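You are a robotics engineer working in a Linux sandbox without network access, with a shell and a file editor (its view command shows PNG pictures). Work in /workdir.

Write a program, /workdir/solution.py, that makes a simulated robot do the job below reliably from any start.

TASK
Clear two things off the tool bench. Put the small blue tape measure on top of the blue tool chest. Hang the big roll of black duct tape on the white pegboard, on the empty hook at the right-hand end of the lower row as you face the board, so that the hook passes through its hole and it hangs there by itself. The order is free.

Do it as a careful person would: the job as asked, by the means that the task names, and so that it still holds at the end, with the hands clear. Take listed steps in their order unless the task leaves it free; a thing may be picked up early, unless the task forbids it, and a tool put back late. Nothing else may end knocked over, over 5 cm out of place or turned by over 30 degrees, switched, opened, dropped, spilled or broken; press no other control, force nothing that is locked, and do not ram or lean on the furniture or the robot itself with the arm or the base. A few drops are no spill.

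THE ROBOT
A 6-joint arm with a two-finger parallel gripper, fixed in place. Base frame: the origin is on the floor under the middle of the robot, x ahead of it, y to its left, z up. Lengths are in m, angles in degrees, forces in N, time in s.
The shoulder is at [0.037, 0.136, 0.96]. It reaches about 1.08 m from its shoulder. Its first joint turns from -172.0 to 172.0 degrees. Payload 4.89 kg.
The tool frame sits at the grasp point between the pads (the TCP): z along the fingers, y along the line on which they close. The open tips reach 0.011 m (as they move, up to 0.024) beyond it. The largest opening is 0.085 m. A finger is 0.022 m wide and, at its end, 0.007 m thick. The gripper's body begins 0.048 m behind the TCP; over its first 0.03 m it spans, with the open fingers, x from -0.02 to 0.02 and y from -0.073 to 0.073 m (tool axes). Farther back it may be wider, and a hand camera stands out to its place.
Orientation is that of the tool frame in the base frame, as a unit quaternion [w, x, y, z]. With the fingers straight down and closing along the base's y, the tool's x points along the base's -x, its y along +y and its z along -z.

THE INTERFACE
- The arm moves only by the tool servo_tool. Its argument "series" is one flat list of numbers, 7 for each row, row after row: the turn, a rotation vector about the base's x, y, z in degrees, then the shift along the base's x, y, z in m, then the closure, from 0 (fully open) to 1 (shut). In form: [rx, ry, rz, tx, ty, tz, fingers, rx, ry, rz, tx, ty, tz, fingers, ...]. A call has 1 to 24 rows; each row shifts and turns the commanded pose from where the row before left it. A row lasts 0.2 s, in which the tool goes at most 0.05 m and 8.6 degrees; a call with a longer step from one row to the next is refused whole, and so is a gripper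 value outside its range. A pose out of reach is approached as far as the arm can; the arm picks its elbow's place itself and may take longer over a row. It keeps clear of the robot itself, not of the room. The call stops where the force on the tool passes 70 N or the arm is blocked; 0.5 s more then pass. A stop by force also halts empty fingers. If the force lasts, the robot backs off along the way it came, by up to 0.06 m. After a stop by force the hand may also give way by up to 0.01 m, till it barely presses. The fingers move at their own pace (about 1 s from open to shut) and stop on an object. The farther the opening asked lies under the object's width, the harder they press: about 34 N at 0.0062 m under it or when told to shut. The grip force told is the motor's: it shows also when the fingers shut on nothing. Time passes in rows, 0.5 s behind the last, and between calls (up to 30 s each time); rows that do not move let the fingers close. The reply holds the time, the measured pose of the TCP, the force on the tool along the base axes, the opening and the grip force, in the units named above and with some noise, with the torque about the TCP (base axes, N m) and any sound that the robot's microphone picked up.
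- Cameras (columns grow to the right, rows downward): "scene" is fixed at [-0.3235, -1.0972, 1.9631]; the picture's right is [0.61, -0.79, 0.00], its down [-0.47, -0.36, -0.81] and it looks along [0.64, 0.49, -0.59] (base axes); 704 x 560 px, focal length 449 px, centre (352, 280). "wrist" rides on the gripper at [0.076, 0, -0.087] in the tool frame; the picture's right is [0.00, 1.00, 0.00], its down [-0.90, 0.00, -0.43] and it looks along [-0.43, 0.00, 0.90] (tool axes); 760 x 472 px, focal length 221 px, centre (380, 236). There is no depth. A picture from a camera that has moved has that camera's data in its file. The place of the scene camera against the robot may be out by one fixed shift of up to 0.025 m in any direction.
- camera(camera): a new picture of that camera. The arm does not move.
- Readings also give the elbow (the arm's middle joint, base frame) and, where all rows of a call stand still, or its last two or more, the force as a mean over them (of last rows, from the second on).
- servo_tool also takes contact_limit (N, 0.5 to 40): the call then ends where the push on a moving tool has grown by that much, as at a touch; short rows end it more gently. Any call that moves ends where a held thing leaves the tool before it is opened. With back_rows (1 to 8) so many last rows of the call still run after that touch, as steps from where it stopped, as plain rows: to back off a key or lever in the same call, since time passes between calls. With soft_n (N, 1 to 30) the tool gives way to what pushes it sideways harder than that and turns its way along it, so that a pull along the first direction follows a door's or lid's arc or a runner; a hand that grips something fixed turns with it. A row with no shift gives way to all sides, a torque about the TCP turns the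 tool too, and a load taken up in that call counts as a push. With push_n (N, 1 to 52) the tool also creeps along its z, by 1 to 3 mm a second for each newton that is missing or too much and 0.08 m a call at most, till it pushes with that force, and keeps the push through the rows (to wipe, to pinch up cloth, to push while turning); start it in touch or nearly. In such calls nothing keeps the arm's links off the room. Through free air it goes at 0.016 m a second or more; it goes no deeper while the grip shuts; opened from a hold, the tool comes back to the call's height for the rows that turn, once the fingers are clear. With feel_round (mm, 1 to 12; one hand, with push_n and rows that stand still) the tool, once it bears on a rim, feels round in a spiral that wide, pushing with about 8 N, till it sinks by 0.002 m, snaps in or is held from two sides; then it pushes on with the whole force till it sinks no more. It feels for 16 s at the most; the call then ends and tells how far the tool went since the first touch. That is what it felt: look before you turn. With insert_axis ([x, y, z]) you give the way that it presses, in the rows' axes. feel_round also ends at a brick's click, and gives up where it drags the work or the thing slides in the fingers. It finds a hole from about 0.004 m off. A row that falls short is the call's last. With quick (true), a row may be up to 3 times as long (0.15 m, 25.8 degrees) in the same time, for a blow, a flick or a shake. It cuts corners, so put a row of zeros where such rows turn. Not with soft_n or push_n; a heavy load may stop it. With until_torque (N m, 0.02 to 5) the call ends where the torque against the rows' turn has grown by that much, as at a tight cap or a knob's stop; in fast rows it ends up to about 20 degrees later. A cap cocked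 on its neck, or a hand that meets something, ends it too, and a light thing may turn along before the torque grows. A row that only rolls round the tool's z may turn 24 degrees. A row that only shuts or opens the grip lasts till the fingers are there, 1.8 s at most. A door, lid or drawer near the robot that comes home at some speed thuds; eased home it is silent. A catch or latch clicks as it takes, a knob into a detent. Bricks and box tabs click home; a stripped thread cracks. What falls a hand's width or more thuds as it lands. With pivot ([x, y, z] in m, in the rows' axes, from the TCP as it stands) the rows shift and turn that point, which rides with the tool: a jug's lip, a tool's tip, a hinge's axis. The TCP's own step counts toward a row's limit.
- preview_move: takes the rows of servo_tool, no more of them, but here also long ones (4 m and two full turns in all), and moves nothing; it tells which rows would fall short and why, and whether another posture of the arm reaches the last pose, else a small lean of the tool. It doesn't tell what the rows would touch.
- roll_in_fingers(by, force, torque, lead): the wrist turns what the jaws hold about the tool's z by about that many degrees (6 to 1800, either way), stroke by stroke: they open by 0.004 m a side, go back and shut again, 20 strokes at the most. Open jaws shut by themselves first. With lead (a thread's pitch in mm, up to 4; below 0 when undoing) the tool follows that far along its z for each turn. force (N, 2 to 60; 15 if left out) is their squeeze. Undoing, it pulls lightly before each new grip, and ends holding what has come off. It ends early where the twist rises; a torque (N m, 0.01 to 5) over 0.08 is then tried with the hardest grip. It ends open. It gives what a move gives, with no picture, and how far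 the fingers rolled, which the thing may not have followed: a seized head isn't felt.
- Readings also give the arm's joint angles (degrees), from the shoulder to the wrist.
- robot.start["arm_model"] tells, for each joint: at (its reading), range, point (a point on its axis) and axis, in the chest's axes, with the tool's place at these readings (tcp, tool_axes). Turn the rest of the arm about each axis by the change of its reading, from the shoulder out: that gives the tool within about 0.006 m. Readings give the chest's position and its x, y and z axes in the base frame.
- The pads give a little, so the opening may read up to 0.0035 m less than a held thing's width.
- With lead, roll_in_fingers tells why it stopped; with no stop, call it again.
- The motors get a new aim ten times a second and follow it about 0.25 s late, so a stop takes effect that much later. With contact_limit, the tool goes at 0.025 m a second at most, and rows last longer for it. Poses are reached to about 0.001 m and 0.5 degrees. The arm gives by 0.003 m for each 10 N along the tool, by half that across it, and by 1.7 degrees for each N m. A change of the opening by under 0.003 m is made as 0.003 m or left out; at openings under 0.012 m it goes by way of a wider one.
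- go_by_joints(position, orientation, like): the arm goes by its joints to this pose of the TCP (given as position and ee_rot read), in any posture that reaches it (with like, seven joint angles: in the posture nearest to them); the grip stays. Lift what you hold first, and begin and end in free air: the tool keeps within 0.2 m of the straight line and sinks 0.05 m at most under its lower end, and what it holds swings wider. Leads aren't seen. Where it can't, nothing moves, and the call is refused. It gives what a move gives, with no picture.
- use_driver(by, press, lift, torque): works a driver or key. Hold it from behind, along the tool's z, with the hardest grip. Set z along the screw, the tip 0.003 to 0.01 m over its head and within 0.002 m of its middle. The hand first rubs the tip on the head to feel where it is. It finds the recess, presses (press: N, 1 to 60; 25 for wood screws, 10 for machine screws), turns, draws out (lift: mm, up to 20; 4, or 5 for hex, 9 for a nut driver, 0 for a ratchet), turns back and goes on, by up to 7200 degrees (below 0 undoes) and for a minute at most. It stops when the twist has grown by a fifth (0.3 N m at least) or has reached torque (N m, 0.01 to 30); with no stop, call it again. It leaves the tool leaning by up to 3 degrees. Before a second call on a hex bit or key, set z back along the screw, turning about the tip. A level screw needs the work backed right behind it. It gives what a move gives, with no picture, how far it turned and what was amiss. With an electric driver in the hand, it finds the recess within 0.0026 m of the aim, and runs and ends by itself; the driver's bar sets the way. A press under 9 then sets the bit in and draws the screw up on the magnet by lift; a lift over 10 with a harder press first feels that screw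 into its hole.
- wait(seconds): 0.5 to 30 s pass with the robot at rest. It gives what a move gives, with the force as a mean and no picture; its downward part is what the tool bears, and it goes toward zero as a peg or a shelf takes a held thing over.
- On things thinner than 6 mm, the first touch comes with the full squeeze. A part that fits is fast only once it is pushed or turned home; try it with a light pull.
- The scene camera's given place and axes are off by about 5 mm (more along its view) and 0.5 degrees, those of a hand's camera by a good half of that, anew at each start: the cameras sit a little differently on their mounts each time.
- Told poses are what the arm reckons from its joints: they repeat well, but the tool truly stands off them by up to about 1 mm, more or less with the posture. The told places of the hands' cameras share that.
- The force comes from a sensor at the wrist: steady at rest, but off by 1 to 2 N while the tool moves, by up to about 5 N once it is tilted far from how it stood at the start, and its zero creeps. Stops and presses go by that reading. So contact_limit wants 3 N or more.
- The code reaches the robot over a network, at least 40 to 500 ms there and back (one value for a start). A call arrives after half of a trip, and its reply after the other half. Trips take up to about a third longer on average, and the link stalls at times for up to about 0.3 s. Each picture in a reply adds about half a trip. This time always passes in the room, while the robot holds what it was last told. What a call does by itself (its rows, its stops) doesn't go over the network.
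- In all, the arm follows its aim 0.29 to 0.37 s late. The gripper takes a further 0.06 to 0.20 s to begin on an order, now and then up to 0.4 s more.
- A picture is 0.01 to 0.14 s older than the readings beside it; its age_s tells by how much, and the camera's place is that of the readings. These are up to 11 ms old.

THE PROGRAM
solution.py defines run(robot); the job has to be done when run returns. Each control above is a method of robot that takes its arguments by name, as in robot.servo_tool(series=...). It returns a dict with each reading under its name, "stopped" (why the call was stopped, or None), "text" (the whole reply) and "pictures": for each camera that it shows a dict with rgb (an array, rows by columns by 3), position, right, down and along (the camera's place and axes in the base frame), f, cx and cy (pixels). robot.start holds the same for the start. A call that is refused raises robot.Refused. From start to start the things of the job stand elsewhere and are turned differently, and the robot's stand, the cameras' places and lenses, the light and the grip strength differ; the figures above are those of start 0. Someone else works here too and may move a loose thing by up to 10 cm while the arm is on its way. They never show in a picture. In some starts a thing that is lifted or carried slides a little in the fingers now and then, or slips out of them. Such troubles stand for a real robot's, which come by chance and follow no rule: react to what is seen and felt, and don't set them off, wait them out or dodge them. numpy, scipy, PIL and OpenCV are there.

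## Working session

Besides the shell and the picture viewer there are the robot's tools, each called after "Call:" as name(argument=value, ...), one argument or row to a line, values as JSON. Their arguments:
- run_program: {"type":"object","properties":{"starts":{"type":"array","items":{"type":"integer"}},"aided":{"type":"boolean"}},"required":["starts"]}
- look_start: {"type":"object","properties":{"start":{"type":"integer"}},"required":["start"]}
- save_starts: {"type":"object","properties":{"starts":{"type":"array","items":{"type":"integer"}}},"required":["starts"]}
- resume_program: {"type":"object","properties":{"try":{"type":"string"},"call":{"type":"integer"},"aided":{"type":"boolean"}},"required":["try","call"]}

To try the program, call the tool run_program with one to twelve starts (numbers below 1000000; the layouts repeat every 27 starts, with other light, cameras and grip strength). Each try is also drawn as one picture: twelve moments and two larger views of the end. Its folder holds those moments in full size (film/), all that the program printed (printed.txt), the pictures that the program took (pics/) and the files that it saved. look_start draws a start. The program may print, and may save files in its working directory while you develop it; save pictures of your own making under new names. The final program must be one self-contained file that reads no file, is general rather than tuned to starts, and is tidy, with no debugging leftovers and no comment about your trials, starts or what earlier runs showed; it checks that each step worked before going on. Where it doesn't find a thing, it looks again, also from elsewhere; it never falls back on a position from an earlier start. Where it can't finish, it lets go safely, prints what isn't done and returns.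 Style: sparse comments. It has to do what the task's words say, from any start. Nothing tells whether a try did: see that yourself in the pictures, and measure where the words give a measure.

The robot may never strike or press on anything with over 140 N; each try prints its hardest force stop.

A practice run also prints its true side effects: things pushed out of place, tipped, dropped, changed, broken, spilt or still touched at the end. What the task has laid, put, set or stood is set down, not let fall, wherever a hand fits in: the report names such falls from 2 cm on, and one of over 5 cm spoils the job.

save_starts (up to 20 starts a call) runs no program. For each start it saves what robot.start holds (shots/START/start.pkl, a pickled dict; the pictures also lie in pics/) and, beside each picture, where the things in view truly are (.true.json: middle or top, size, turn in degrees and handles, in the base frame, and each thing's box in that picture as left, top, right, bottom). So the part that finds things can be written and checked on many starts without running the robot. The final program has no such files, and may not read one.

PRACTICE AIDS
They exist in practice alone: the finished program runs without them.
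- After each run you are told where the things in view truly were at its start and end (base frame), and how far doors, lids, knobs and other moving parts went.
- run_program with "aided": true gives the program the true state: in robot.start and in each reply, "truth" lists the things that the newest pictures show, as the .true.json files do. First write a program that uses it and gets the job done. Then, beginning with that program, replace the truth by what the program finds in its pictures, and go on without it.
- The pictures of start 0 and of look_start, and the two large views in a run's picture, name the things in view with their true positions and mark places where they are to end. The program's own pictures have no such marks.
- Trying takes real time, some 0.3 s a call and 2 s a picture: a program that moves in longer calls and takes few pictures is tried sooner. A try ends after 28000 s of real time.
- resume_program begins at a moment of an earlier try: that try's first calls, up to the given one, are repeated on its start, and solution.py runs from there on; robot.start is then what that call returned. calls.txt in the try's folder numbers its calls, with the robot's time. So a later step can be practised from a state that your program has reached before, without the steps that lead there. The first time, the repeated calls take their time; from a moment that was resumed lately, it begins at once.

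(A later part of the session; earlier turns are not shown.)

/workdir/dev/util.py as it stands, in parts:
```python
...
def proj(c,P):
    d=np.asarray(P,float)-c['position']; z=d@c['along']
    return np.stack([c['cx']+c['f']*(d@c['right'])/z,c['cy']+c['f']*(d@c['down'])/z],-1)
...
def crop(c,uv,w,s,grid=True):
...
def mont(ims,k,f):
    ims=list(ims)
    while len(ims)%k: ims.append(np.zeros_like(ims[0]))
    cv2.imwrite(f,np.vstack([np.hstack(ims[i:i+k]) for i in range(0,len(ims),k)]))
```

```bash
cd /workdir; cut -c1-330 runs/005_start0/printed.txt | sed -n 14,64p; python3 - <<'E'
import sys;sys.path.insert(0,'dev')
from util import *
L=pickle.load(open('runs/005_start0/log.pkl','rb'))
D={x[0]:x[1]['rgb'][...,::-1] for x in L}
mont([cv2.resize(D[k],None,fx=.7,fy=.7,interpolation=cv2.INTER_AREA) for k in ['far0','near0','near2','roll14','roll7','rollat','rollgrip','rolllift','rollfront','tm8','tmgrip','tmlift']],3,'viz/a.png')
E
```

```text
shot over2 [('duct tape', [0.318, -0.247, 0.844], 45.0, 0), ('tape measure', [0.501, -0.129, 0.853], 1.0, 1)]
24.7 [0.284, -0.213, 0.9841] F [0.0, -0.5, 0.4] [0.06, 0.0, 0.01] gap 0.0512 0.1 [-69.3, -27.6, 0.0, 133.9, 106.0, 90.0, -113.8] None []
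shot roll14 [('duct tape', [0.318, -0.247, 0.844], 45.0, 0), ('tape measure', [0.501, -0.129, 0.853], 1.0, 1)]
26.4 [0.2837, -0.2126, 0.9136] F [-0.5, -0.4, 0.1] [0.05, -0.05, 0.0] gap 0.0512 0.0 [-69.4, -22.3, 0.0, 142.6, 120.4, 89.9, -114.4] None []
shot roll7 [('duct tape', [0.318, -0.247, 0.844], 45.0, 0), ('tape measure', [0.501, -0.129, 0.853], 1.0, 1)]
{'stopped': None, 'text': 'would fall short: row 2 (row 2: joint 3 at its end (1 is at the shoulder); short by 0.335 m and 0.0 degrees; no clear posture reaches the last pose from here)', 'would fall short': 'row 2 (row 2: joint 3 at its end (1 is at the shoulder); short by 0.335 m and 0.0 degrees; no clear posture reaches the l
28.2 [0.2841, -0.2136, 0.9119] F [-0.5, 0.4, 0.2] [-0.07, -0.05, 0.0] gap 0.0512 0.2 [-69.0, -21.8, 0.0, 142.7, 121.2, 90.3, -114.0] None []
31.5 [0.2849, -0.2132, 0.8519] F [-0.7, 0.1, 0.7] [-0.01, -0.1, 0.01] gap 0.0512 0.2 [-69.0, -12.8, 0.0, 148.4, 135.4, 90.1, -114.0] None []
shot rollat [('duct tape', [0.318, -0.247, 0.844], 45.0, 0), ('tape measure', [0.501, -0.129, 0.853], 1.0, 1)]
33.8 [0.2848, -0.2131, 0.8519] F [-0.6, 1.1, 1.5] [-0.2, -0.07, 0.04] gap 0.0212 33.7 [-69.0, -12.8, 0.0, 148.4, 135.4, 90.1, -114.1] None [('mean force', [-0.72, 0.11, 1.09])]
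shot rollgrip [('duct tape', [0.318, -0.247, 0.844], 45.0, 0), ('tape measure', [0.501, -0.129, 0.853], 1.0, 1)]
36.3 [0.2842, -0.2134, 1.0019] F [-0.6, 0.0, -3.1] [0.07, -0.01, -0.02] gap 0.0212 33.9 [-69.1, -28.1, 0.0, 131.4, 102.9, 90.2, -114.1] None []
shot rolllift [('duct tape', [0.317, -0.247, 0.994], 45.0, 0), ('tape measure', [0.501, -0.129, 0.853], 1.0, 1)]
38.6 [0.3571, -0.2857, 1.1302] F [-1.0, 0.5, -0.1] [-0.07, -0.15, 0.0] gap 0.0 24.9 [-62.9, -14.0, 0.0, 104.0, 90.1, 89.9, -108.0] stopped in row 6: the held thing left the tool; the commanded pose is now the measured one [('heard', 'thud'), ('stopped in row 6', 'the held thing left the tool; the commanded pose is now the measur
43.0 [0.52, -0.6177, 1.5576] F [1.8, 1.9, 1.8] [0.18, 0.17, -0.33] gap 0.0 24.8 [-71.6, 18.4, 0.0, 57.7, 166.1, 63.6, -90.2] None []
shot rollfront [('duct tape', [0.352, -0.281, 0.844], 44.0, 0), ('tape measure', [0.501, -0.129, 0.853], 1.0, 1)]
49.1 [0.6055, -0.7024, 1.5571] F [1.7, 2.0, 1.5] [0.16, 0.15, -0.33] gap 0.0 24.1 [-66.6, 43.4, 0.0, 18.0, 151.3, 68.6, -89.7] None []
shot rollin [('duct tape', [0.352, -0.281, 0.844], 44.0, 0), ('tape measure', [0.501, -0.129, 0.853], 1.0, 1)]
52.4 [0.6061, -0.7031, 1.5071] F [1.9, 1.9, 2.3] [0.22, 0.23, -0.33] gap 0.0 25.0 [-66.8, 37.9, 0.0, 35.5, 163.5, 67.9, -89.7] None []
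shot rollon [('duct tape', [0.352, -0.281, 0.844], 44.0, 0), ('tape measure', [0.501, -0.129, 0.853], 1.0, 1)]
54.7 [0.606, -0.703, 1.5073] F [2.0, 1.9, 2.1] [0.2, 0.2, -0.34] gap 0.038 0.1 [-66.8, 37.9, 0.0, 35.5, 163.3, 67.9, -90.2] None [('mean force', [2.12, 1.98, 2.15])]
shot rollopen [('duct tape', [0.352, -0.281, 0.844], 44.0, 0), ('tape measure', [0.501, -0.129, 0.853], 1.0, 1)]
58.2 [0.5213, -0.6185, 1.5069] F [2.1, 1.5, 1.4] [0.15, 0.12, -0.32] gap 0.038 0.1 [-71.7, 17.4, 0.0, 66.8, 174.5, 63.0, -89.5] None []
shot hung [('duct tape', [0.352, -0.281, 0.844], 44.0, 0), ('tape measure', [0.501, -0.129, 0.853], 1.0, 1)]
60.7 [0.5213, -0.6185, 1.5069] F [2.1, 1.3, 1.4] [0.15, 0.12, -0.31] gap 0.0852 0.0 [-71.7, 17.4, 0.0, 66.8, 174.5, 63.1, -89.5] None [('mean force', [2.0, 1.39, 1.45])]
shot hung2 [('duct tape', [0.352, -0.281, 0.844], 44.0, 0), ('tape measure', [0.501, -0.129, 0.853], 1.0, 1)]
66.0 [0.4235, -0.354, 1.25] F [-0.1, -0.1, 0.2] [0.0, 0.0, 0.01] gap 0.0852 0.1 [-59.6, 1.7, 0.0, 72.3, 73.9, 89.9, -14.8] None []
shot over3 [('duct tape', [0.352, -0.281, 0.844], 44.0, 0), ('tape measure', [0.501, -0.129, 0.853], 1.0, 1)]
69.5 [0.5008, -0.1291, 1.0137] F [-0.1, -0.1, 0.0] [0.02, 0.0, 0.01] gap 0.0852 0.1 [-33.4, -4.2, 0.0, 113.2, 109.0, 89.9, 11.5] None []
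shot tmA [('duct tape', [0.352, -0.281, 0.844], 44.0, 0), ('tape measure', [0.501, -0.129, 0.853], 1.0, 1)]
72.9 [0.4465, -0.1301, 1.0035] F [-0.6, -0.3, -0.1] [0.01, -0.08, -0.01] gap 0.0852 0.0 [-47.5, -21.9, 0.0, 133.9, 125.7, 75.0, -46.5] None []
shot tm16 [('duct tape', [0.352, -0.281, 0.844], 44.0, 0), ('tape measure', [0.501, -0.129, 0.853], 1.0, 1)]
75.2 [0.4733, -0.1296, 0.9277] F [-0.6, -0.3, 0.4] [0.01, -0.04, 0.02] gap 0.0852 0.0 [-43.7, -9.5, 0.0, 139.0, 144.2, 76.1, -42.8] None []
shot tm8 [('duct tape', [0.352, -0.281, 0.844], 44.0, 0), ('tape measure', [0.501, -0.129, 0.853], 1.0, 1)]
76.7 [0.481, -0.1294, 0.914] F [-0.5, 0.1, 0.1] [-0.04, -0.06, 0.0] gap 0.0852 0.1 [-43.0, -6.4, 0.0, 139.0, 146.9, 76.1, -42.5] None []
80.0 [0.5006, -0.1291, 0.8582] F [-0.8, 0.0, -0.3] [-0.02, -0.12, 0.0] gap 0.0852 0.2 [-40.6, 5.3, 0.0, 140.4, 161.0, 76.9, -39.6] None []
shot tmat [('duct tape', [0.352, -0.281, 0.844], 44.0, 0), ('tape measure', [0.501, -0.129, 0.853], 1.0, 1)]
82.5 [0.5005, -0.1291, 0.8583] F [-0.7, 0.0, 0.1] [-0.04, -0.12, 0.0] gap 0.032 33.7 [-40.6, 5.2, 0.0, 140.4, 161.0, 77.0, -39.6] None [('mean force', [-0.73, -0.04, -0.06])]
shot tmgrip [('duct tape', [0.352, -0.281, 0.844], 44.0, 0), ('tape measure', [0.501, -0.129, 0.853], 1.0, 1)]
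84.8 [0.5012, -0.1285, 0.9586] F [-0.6, -0.5, -3.7] [0.06, -0.12, 0.02] gap 0.032 33.8 [-40.4, -8.6, 0.0, 132.8, 139.5, 77.0, -39.5] None []
shot tmlift [('duct tape', [0.352, -0.281, 0.844], 44.0, 0), ('tape measure', [0.501, -0.129, 0.954], 1.0, 1)]
87.2 [0.4603, -0.1981, 1.0757] F [0.1, 0.3, -0.3] [-0.07, 0.03, -0.03] gap 0.0 25.7 [-48.7, -18.9, 0.0, 122.1, 121.3, 81.5, -25.2] stopped in row 5: the held thing left the tool; the commanded pose is now the measured one [('heard', 'thud'), ('stopped in row 5', 'the held thing left the tool; the commanded pose is now the measur
90.9 [0.4271, -0.4937, 1.1903] F [4.8, 2.7, 1.3] [-0.05, -0.01, 0.05] gap 0.0 24.8 [-69.5, 4.8, 0.0, 83.9, 105.2, 81.4, -18.6] stopped in row 12: the force on the tool passed its limit at 83 N (the readings are from after the stop); the commanded pose is now the measured one [('stops so far', '1, the hardest at 83 N'), ('stopped
shot tmabove [('duct tape', [0.352, -0.281, 0.844], 44.0, 0), ('tape measure', [0.491, -0.154, 0.853], -6.0, 1)]
92.6 [0.4276, -0.494, 1.1904] F [0.2, 0.2, -0.2] [-0.05, 0.03, 0.0] gap 0.0 25.9 [-69.3, 4.8, 0.0, 84.1, 105.7, 81.6, -18.0] stopped in row 1: the force on the tool changed by as much as was asked; the commanded pose now lies on the row's line, as far along as the tool got [('stops so far', '1, the hardest at 83 N'), ('stopped i
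shot tmon [('duct tape', [0.352, -0.281, 0.844], 44.0, 0), ('tape measure', [0.491, -0.154, 0.853], -6.0, 1)]
95.5 [0.4268, -0.4935, 1.1916] F [1.5, 1.9, 2.7] [-0.12, 0.14, -0.06] gap 0.0856 0.2 [-69.3, 4.5, 0.0, 84.3, 105.9, 81.7, -18.2] None [('mean force', [3.24, 2.97, 1.27]), ('stops so far', '1, the hardest at 83 N')]
97.4 [0.4151, -0.4695, 1.2653] F [0.3, -0.1, -0.1] [0.02, 0.06, -0.01] gap 0.0852 0.1 [-66.6, 1.5, 0.0, 77.5, 98.7, 88.8, -3.3] None [('stops so far', '1, the hardest at 83 N')]
shot tmleft [('duct tape', [0.352, -0.281, 0.844], 44.0, 0), ('tape measure', [0.491, -0.154, 0.853], -6.0, 1)]
shot end [('duct tape', [0.352, -0.281, 0.844], 44.0, 0), ('tape measure', [0.491, -0.154, 0.853], -6.0, 1)]
```

View /workdir/viz/a.png

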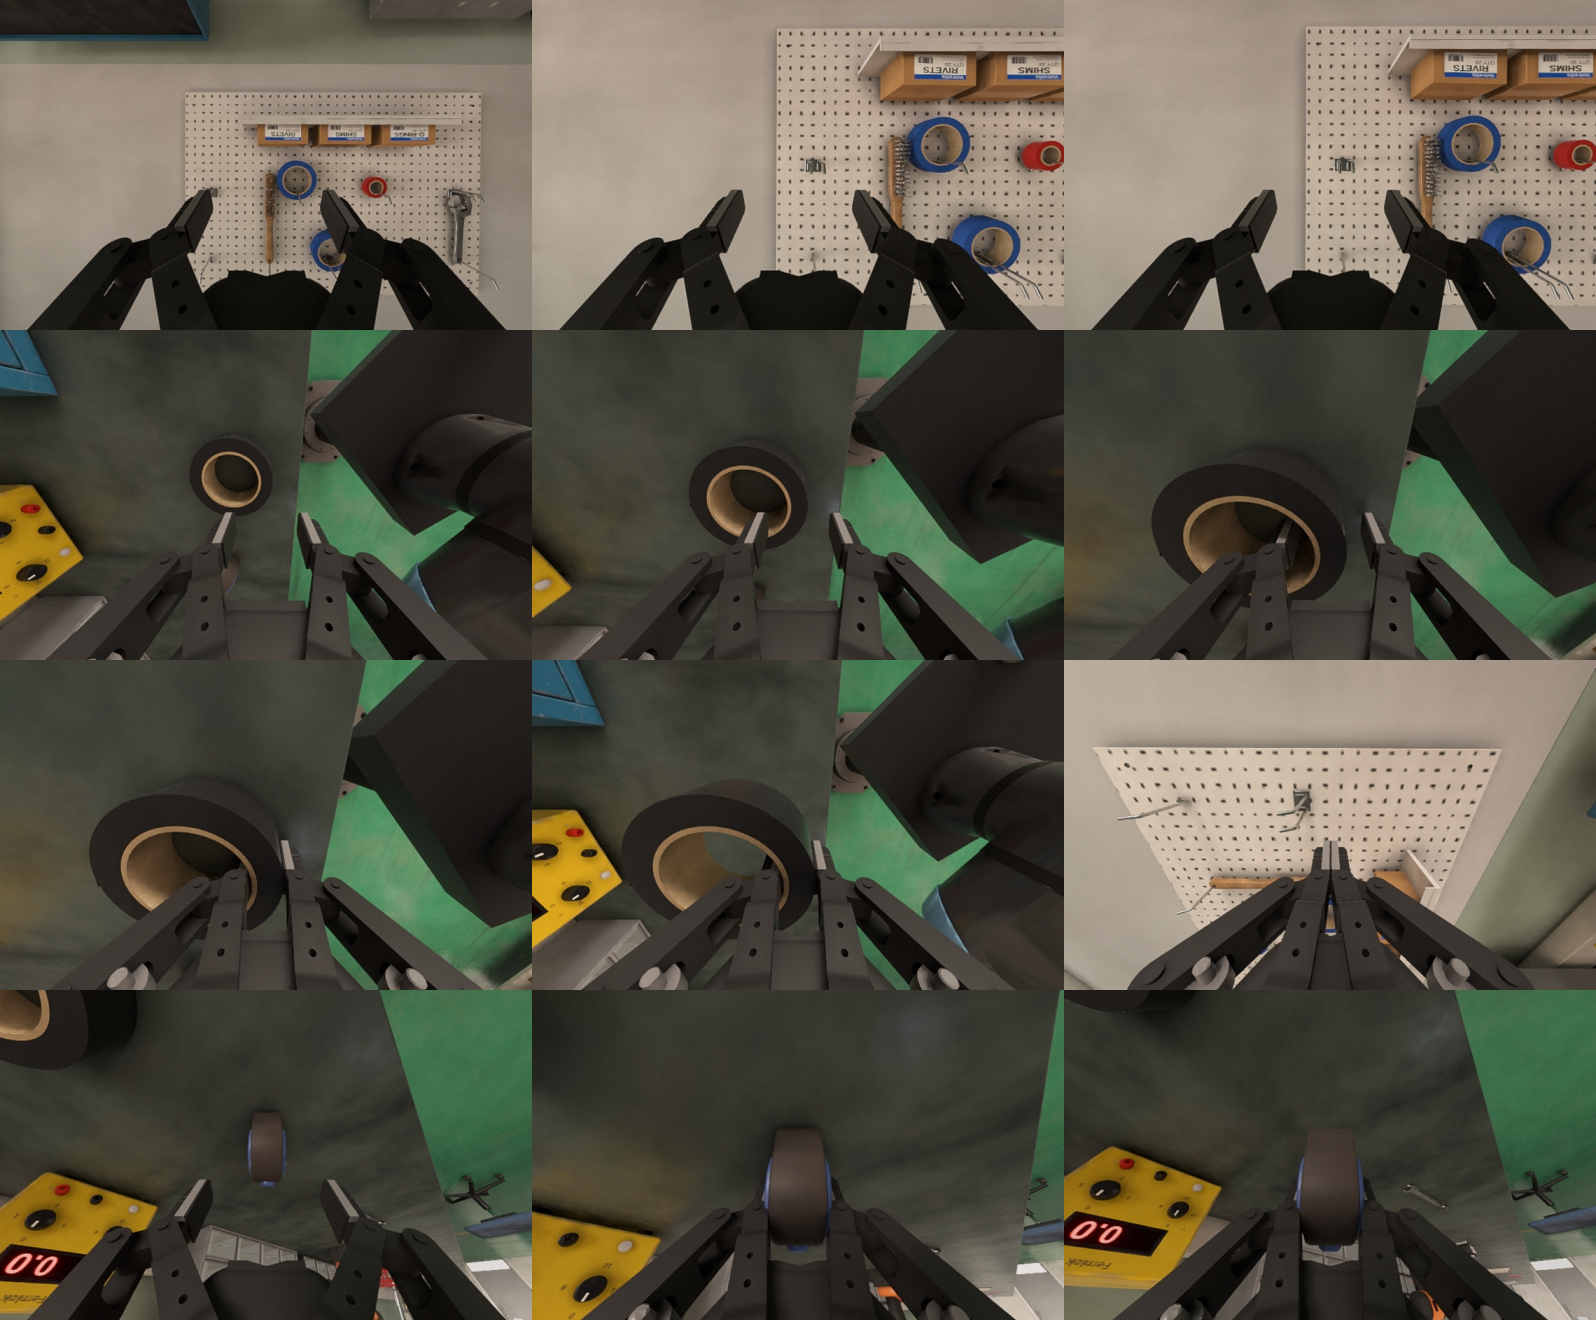

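```bash
cd /workdir; python3 - <<'E'
import sys,json;sys.path.insert(0,'dev')
from util import *
ims=[]
for s in range(40):
    c=pickle.load(open(f'shots/{s}/start.pkl','rb'))['pictures']['wrist']
    t=[x for x in json.load(open(f'shots/{s}/pics/000_wrist.true.json'))['things'] if x['name']=='tape measure']
    if not t: continue
    ims.append(crop(c,proj(c,t[0]['centre']),38,2.6,False))
mont(ims,8,'viz/a.png')
E
```

```text
Traceback (most recent call last):
  File "<stdin>", line 8, in <module>
  File "/workdir/dev/util.py", line 18, in crop
    im=cv2.resize(im,None,fx=s,fy=s,interpolation=cv2.INTER_CUBIC)
cv2.error: OpenCV(4.12.0) /io/opencv/modules/imgproc/src/resize.cpp:4208: error: (-215:Assertion failed) !ssize.empty() in function 'resize'
```

View /workdir/viz/a.png

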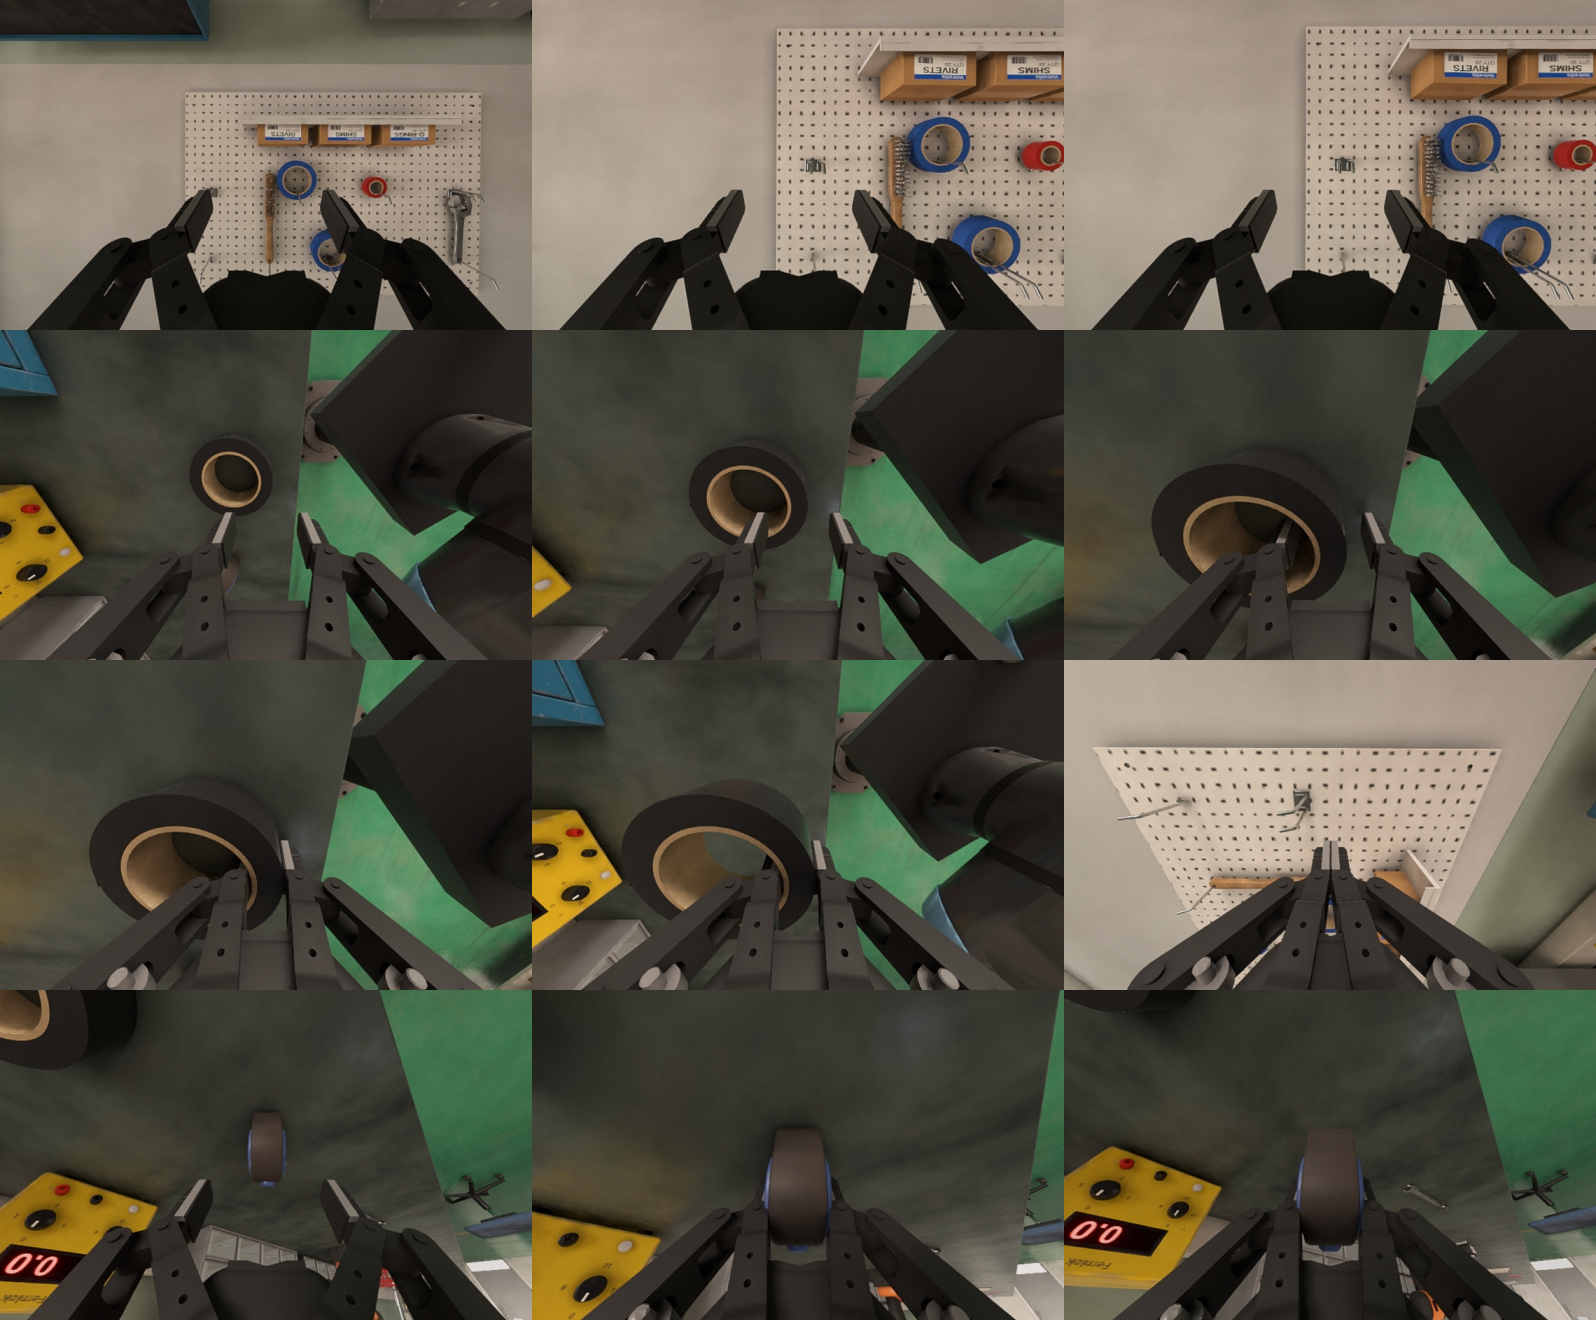

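```bash
cd /workdir; python3 - <<'E'
import sys,json;sys.path.insert(0,'dev')
from util import *
ims=[]
for s in range(40):
    c=pickle.load(open(f'shots/{s}/start.pkl','rb'))['pictures']['wrist']
    t=[x for x in json.load(open(f'shots/{s}/pics/000_wrist.true.json'))['things'] if x['name']=='tape measure']
    if not t: continue
    uv=proj(c,t[0]['centre'])
    if not(0<uv[0]<760 and 0<uv[1]<472): continue
    ims.append(crop(c,uv,38,2.6,False))
mont(ims,8,'viz/c.png')
E
```

```text
(no output)
```

View /workdir/viz/c.png

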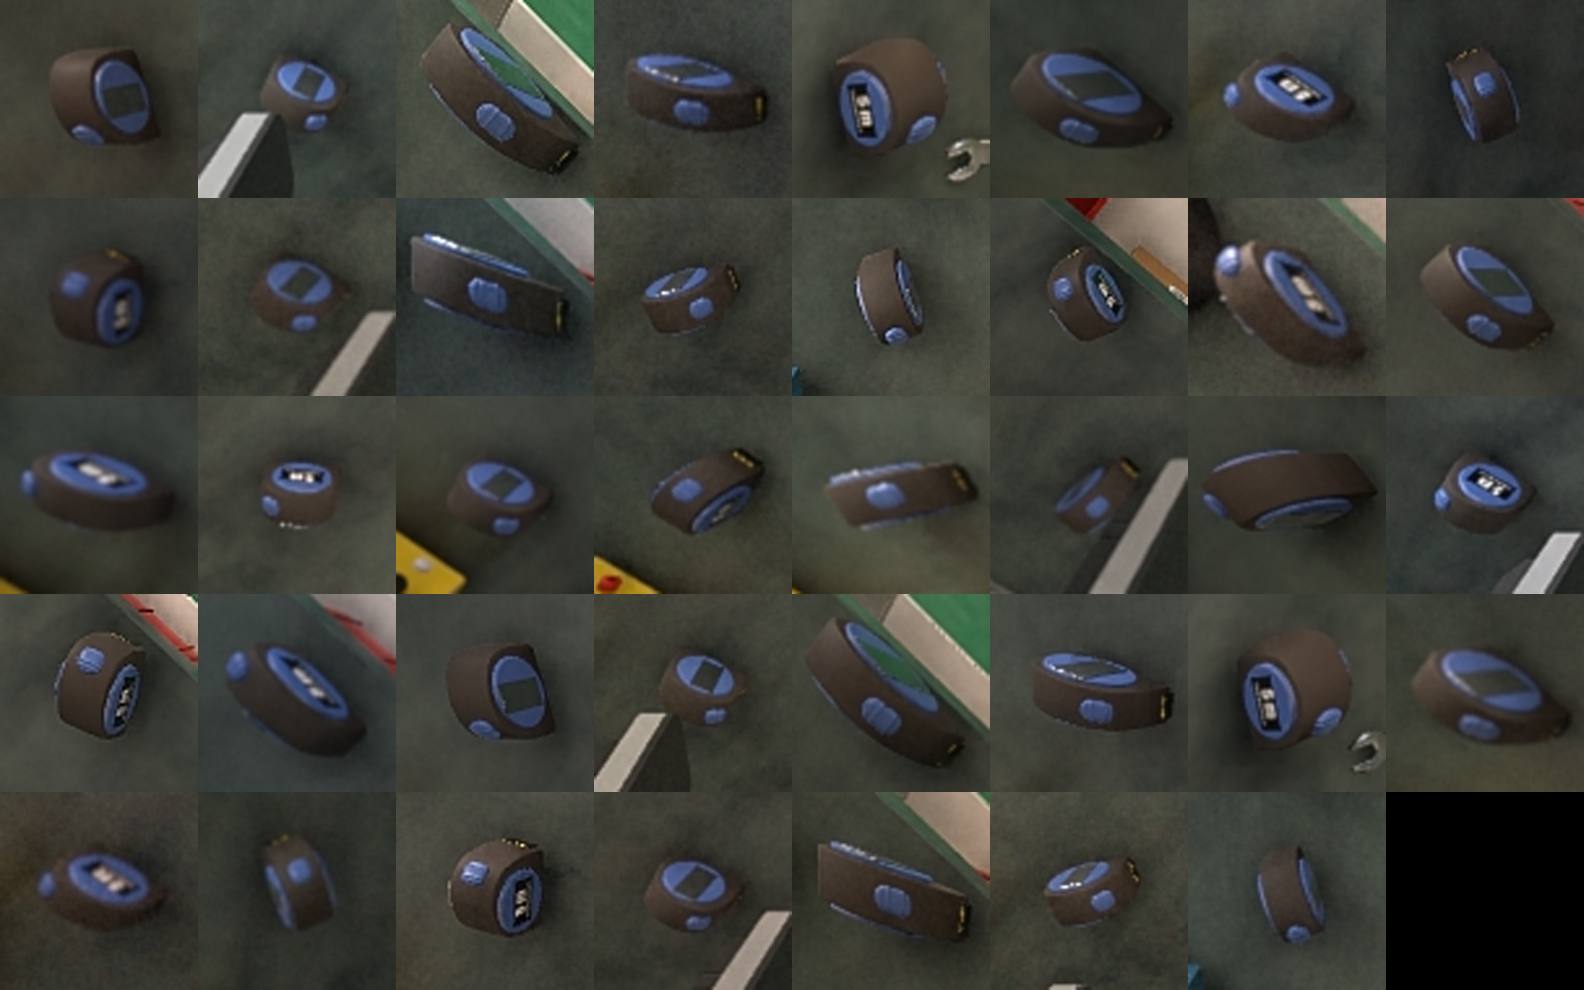

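```bash
cd /workdir; cat > dev/chest_look.py <<'E'
import sys,json;sys.path.insert(0,'dev')
from util import *
ims=[]
for s in [0,3,7,10,12,17,19,24]:
    c=pickle.load(open(f'shots/{s}/start.pkl','rb'))['pictures']['scene']
    t=[x for x in json.load(open(f'shots/{s}/pics/000_scene.true.json'))['things'] if x['name']=='tool chest top'][0]
    a=np.radians(t['yaw']+90);n=np.array([np.cos(a),np.sin(a),0]);l=np.array([-n[1],n[0],0])
    u,v=np.meshgrid((np.arange(400)-200)*.002,(np.arange(240)-120)*.002)
    X=np.array(t['top'])+np.array([0,0,.005])-u[...,None]*l-v[...,None]*n
    uv=proj(c,X).astype(np.float32)
    im=cv2.remap(c['rgb'],uv[...,0],uv[...,1],cv2.INTER_LINEAR)
    f=im.astype(float)
    blue=np.clip((f[...,2]-f[...,0])/(f[...,2]+f[...,0]+10),0,1)
    im=im[...,::-1].copy()
    cv2.rectangle(im,(200-144,120-69),(200+144,120+69),(0,0,255))
    ims+=[im,np.dstack([(blue*400).clip(0,255).astype(np.uint8)]*3)]
    print(s,f[100:140,150:250].mean((0,1)).round(), f[20:70,200][blue[20:70,200].argmax()])
mont(ims,4,'viz/a.png')
E
python3 dev/chest_look.py
```

```text
0 [35. 29. 25.] [28. 57. 66.]
3 [36. 37. 36.] [11. 23. 28.]
7 [25. 23. 21.] [20. 39. 52.]
10 [21. 23. 24.] [13. 42. 62.]
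12 [39. 38. 36.] [36. 61. 72.]
17 [30. 26. 22.] [38. 62. 70.]
19 [25. 25. 24.] [19. 50. 68.]
24 [31. 30. 30.] [21. 53. 75.]
```

View /workdir/viz/a.png

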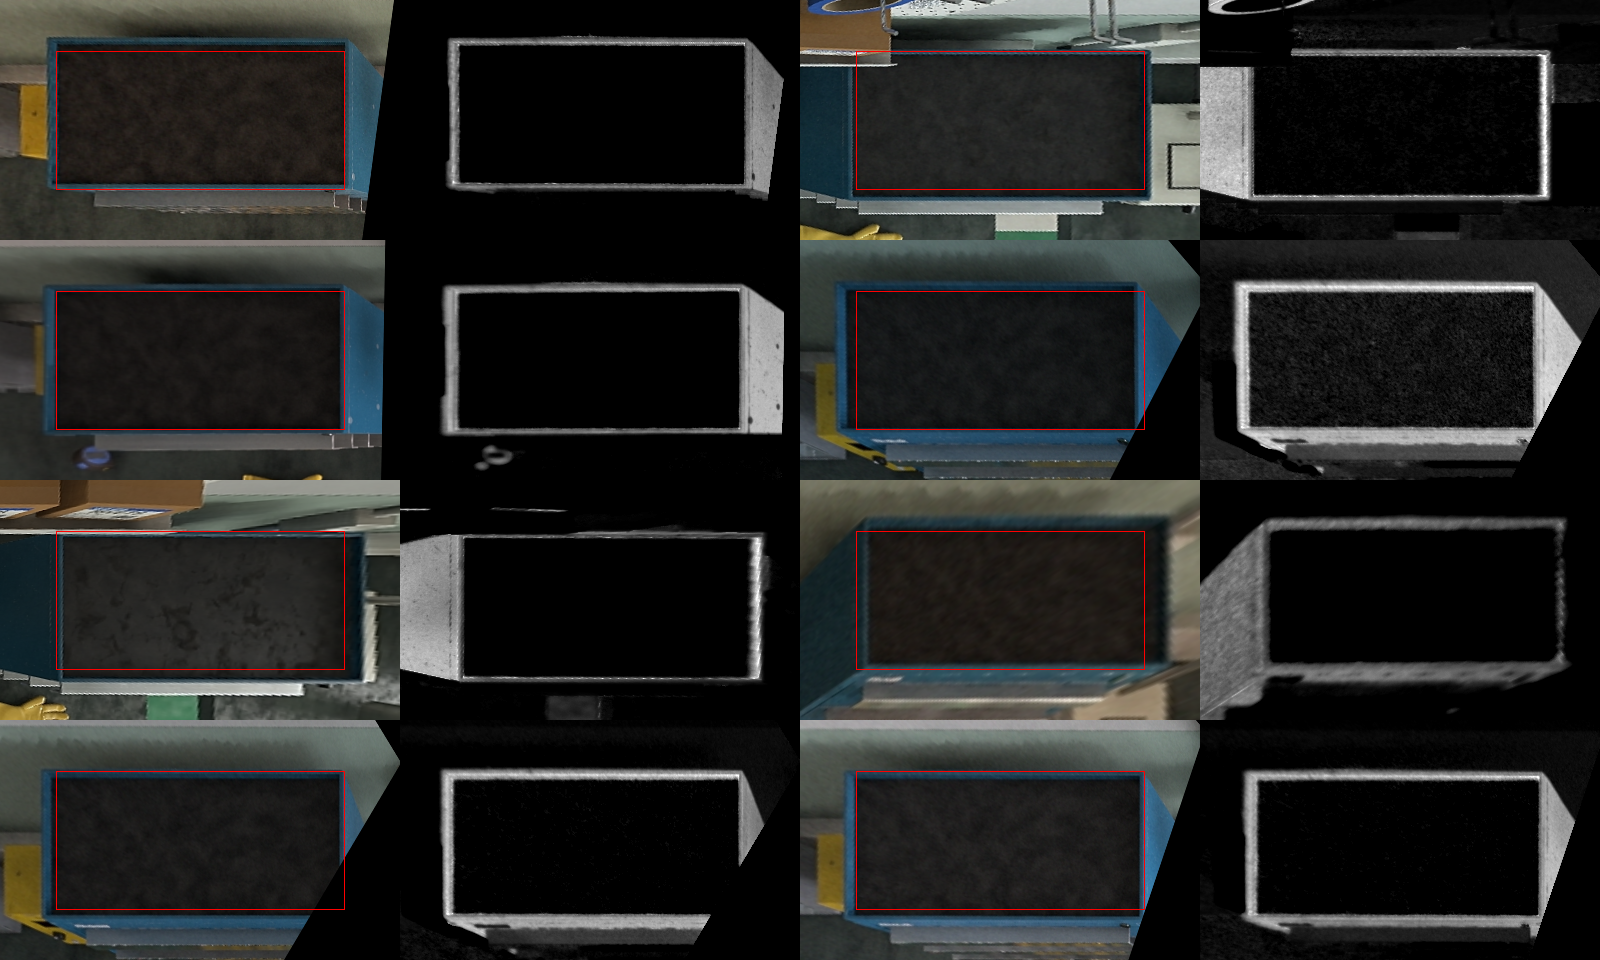

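```bash
cd /workdir; mkdir -p src; cat > src/00_head.py <<'E'
"""Hang the duct tape on the pegboard hook and put the tape measure on the tool chest."""
from dataclasses import dataclass
from itertools import product

import cv2
import numpy as np
from scipy.optimize import least_squares, minimize
from scipy.spatial.transform import Rotation

UP = np.array([0.0, 0.0, 1.0])

# Dimensions of the furniture and of the things (m).
BENCH_Z, BENCH_DEPTH = 0.82, 0.70
CHEST_Z, CHEST_RIM, CHEST_WALL = 1.17, 0.012, 0.012
MAT_LENGTH, MAT_WIDTH = 0.576, 0.276
ROLL_RADIUS, CORE_RADIUS, HOLE_RADIUS, ROLL_WIDTH = 0.0575, 0.041, 0.038, 0.048
WALL_RADIUS = (ROLL_RADIUS + HOLE_RADIUS) / 2
MEASURE_WIDTH, MEASURE_HEIGHT = 0.032, 0.067
PLATE_WIDTH, PLATE_HEIGHT = 0.036, 0.027
# One prong, as (out from the board, up) from the middle of the hook's plate.
PRONG = np.array([[0.004, -0.0097], [0.0835, -0.005], [0.092, 0.0127]])
PRONG_SPACING, PRONG_RADIUS = 0.022, 0.002
MAX_GAP = 0.085


class Setback(Exception):
    """A step did not work; the thing is looked for and tried again."""


def unit(v):
    return v / np.linalg.norm(v)


def heading(angle):
    return np.array([np.cos(angle), np.sin(angle), 0.0])


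def turn(axis, angle):
    return cv2.Rodrigues(np.asarray(axis, float) * angle)[0]


def rotvec(matrix):
    return Rotation.from_matrix(matrix).as_rotvec()


def frame(z, x):
    z = unit(z)
    x = unit(x - z * (x @ z))
    return np.column_stack([x, np.cross(z, x), z])


def plane_grid(origin, across, down, half_width, half_height, step):
    a = np.arange(-round(half_width / step), round(half_width / step) + 1) * step
    d = np.arange(-round(half_height / step), round(half_height / step) + 1) * step
    return origin + a[None, :, None] * across + d[:, None, None] * down


E
cat > src/30_kin.py <<'E'
class Kinematics:
    def __init__(self, start):
        model = start["arm_model"]
        axes, origin = np.array(start["chest axes"]), np.array(start["chest position"])
        self.used = [i for i, (low, high) in enumerate(model["range"]) if high > low]
        self.home = np.radians(model["at"])[self.used]
        self.limits = np.radians(model["range"])[self.used]
        self.points = origin + np.array(model["point"])[self.used] @ axes
        self.axes = np.array([unit(a) for a in np.array(model["axis"])[self.used] @ axes])
        self.tcp = origin + np.array(model["tcp"]) @ axes
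        self.tool = (np.array(model["tool_axes"]) @ axes).T

    def forward(self, joints):
        rot, shift = np.eye(3), np.zeros(3)
        points, axes = np.empty((6, 3)), np.empty((6, 3))
        for i, angle in enumerate(joints - self.home):
            points[i], axes[i] = rot @ self.points[i] + shift, rot @ self.axes[i]
            step = turn(axes[i], angle)
            rot, shift = step @ rot, step @ (shift - points[i]) + points[i]
        return rot @ self.tcp + shift, rot @ self.tool, points, axes

    def inverse(self, position, rotation, joints):
        """The solution nearest to the given joints, or None."""
        for _ in range(25):
            tcp, tool, points, axes = self.forward(joints)
            error = np.r_[position - tcp, 0.3 * cv2.Rodrigues(rotation @ tool.T)[0].ravel()]
            if error @ error < 1e-8:
                return joints
            jacobian = np.hstack([np.cross(axes, tcp - points), 0.3 * axes]).T
            step = np.linalg.solve(jacobian.T @ jacobian + 1e-5 * np.eye(6), jacobian.T @ error)
            joints = joints + step * min(1.0, 0.4 / np.abs(step).max())
        return None

    def margin(self, joints):
        """How far (rad) the joints are from their ends and from the wrist's singularity."""
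        ends = np.minimum(joints - self.limits[:, 0], self.limits[:, 1] - joints)
        return min(ends.min(), abs(joints[4]) - 0.2)


E
cat > dev/load.py <<'E'
import glob,sys
sys.path.insert(0,'/workdir/dev')
exec(''.join(open(f).read() for f in sorted(glob.glob('/workdir/src/*.py'))))
from util import *
import json,time
np.set_printoptions(precision=4,suppress=True,linewidth=170)
def start(s): return pickle.load(open(f'/workdir/shots/{s}/start.pkl','rb'))
def truth(s):
    t={}
    for c in('scene','wrist'):
        for x in json.load(open(f'/workdir/shots/{s}/pics/000_{c}.true.json'))['things']: t.setdefault(x['name'],x)
    return t
E
cat > dev/reach.py <<'E'
exec(open('dev/load.py').read())
for s in [0,1,2,4,7,11,17,24]:
    st=start(s);T=truth(s);K=Kinematics(st)
    n=heading(np.radians(T['tool chest top']['yaw']+90));l=np.cross(UP,n)
    plate=np.array(T['bottom right pegboard hook']['top'])+0.0566*n+0.004*UP
    out=[]
    for front,depth,cl in[(.072,.014,.012),(.088,.014,.008),(.088,.004,.006),(.090,0,.005)]:
        p=plate-(front-depth)*n+UP*(0.0127+.0036+cl-HOLE_RADIUS-WALL_RADIUS)
        q=np.radians([np.degrees(np.arctan2(n[1],n[0]))-20,20,50,160,70,-90])
        q=K.inverse(p,frame(n,-l),q)
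        out.append(None if q is None else round(np.degrees(q[2]),1))
    print(s,out)
E
python3 dev/reach.py
```

```text
0 [np.float64(24.3), np.float64(32.9), np.float64(37.2), np.float64(39.4)]
1 [np.float64(29.1), np.float64(36.7), np.float64(40.6), np.float64(42.8)]
2 [np.float64(17.9), np.float64(28.4), np.float64(33.2), np.float64(35.7)]
4 [np.float64(34.9), np.float64(41.4), np.float64(44.9), np.float64(46.8)]
7 [np.float64(32.0), np.float64(38.9), np.float64(42.6), np.float64(44.6)]
11 [np.float64(28.1), np.float64(35.9), np.float64(39.8), np.float64(42.0)]
17 [np.float64(28.9), np.float64(36.5), np.float64(40.4), np.float64(42.6)]
24 [None, None, np.float64(10.4), np.float64(16.8)]
```

```bash
cd /workdir; cat > dev/t1.py <<'E'
exec(open('dev/load.py').read())
L={x[0]:x for x in pickle.load(open('runs/005_start0/log.pkl','rb'))}
C=np.array([0.301,-0.81,0]);n=heading(np.radians(-45));l=np.cross(UP,n)
ims=[]
for k in ['over','tmA']:
    c=L[k][1]
    b,a=np.meshgrid(1.3-np.arange(800)*.002,0.25-np.arange(420)*.002)
    X=C+a[...,None]*n+b[...,None]*l+0.82*UP
    uv=proj(c,X).astype(np.float32)
    im=cv2.remap(c['rgb'][...,::-1].copy(),uv[...,0],uv[...,1],cv2.INTER_CUBIC)
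    for v in np.arange(-.5,.21,.1): y=int((0.25-v)/.002);cv2.line(im,(0,y),(30,y),(0,0,255));cv2.putText(im,'%.1f'%v,(30,y),0,.4,(0,0,255))
    for v in np.arange(-.2,1.3,.1): x=int((1.3-v)/.002);cv2.line(im,(x,400),(x,420),(0,0,255));cv2.putText(im,'%.1f'%v,(x,400),0,.4,(0,0,255))
    ims.append(im)
mont(ims,2,'viz/a.png')
E
python3 dev/t1.py
```

```text
(no output)
```

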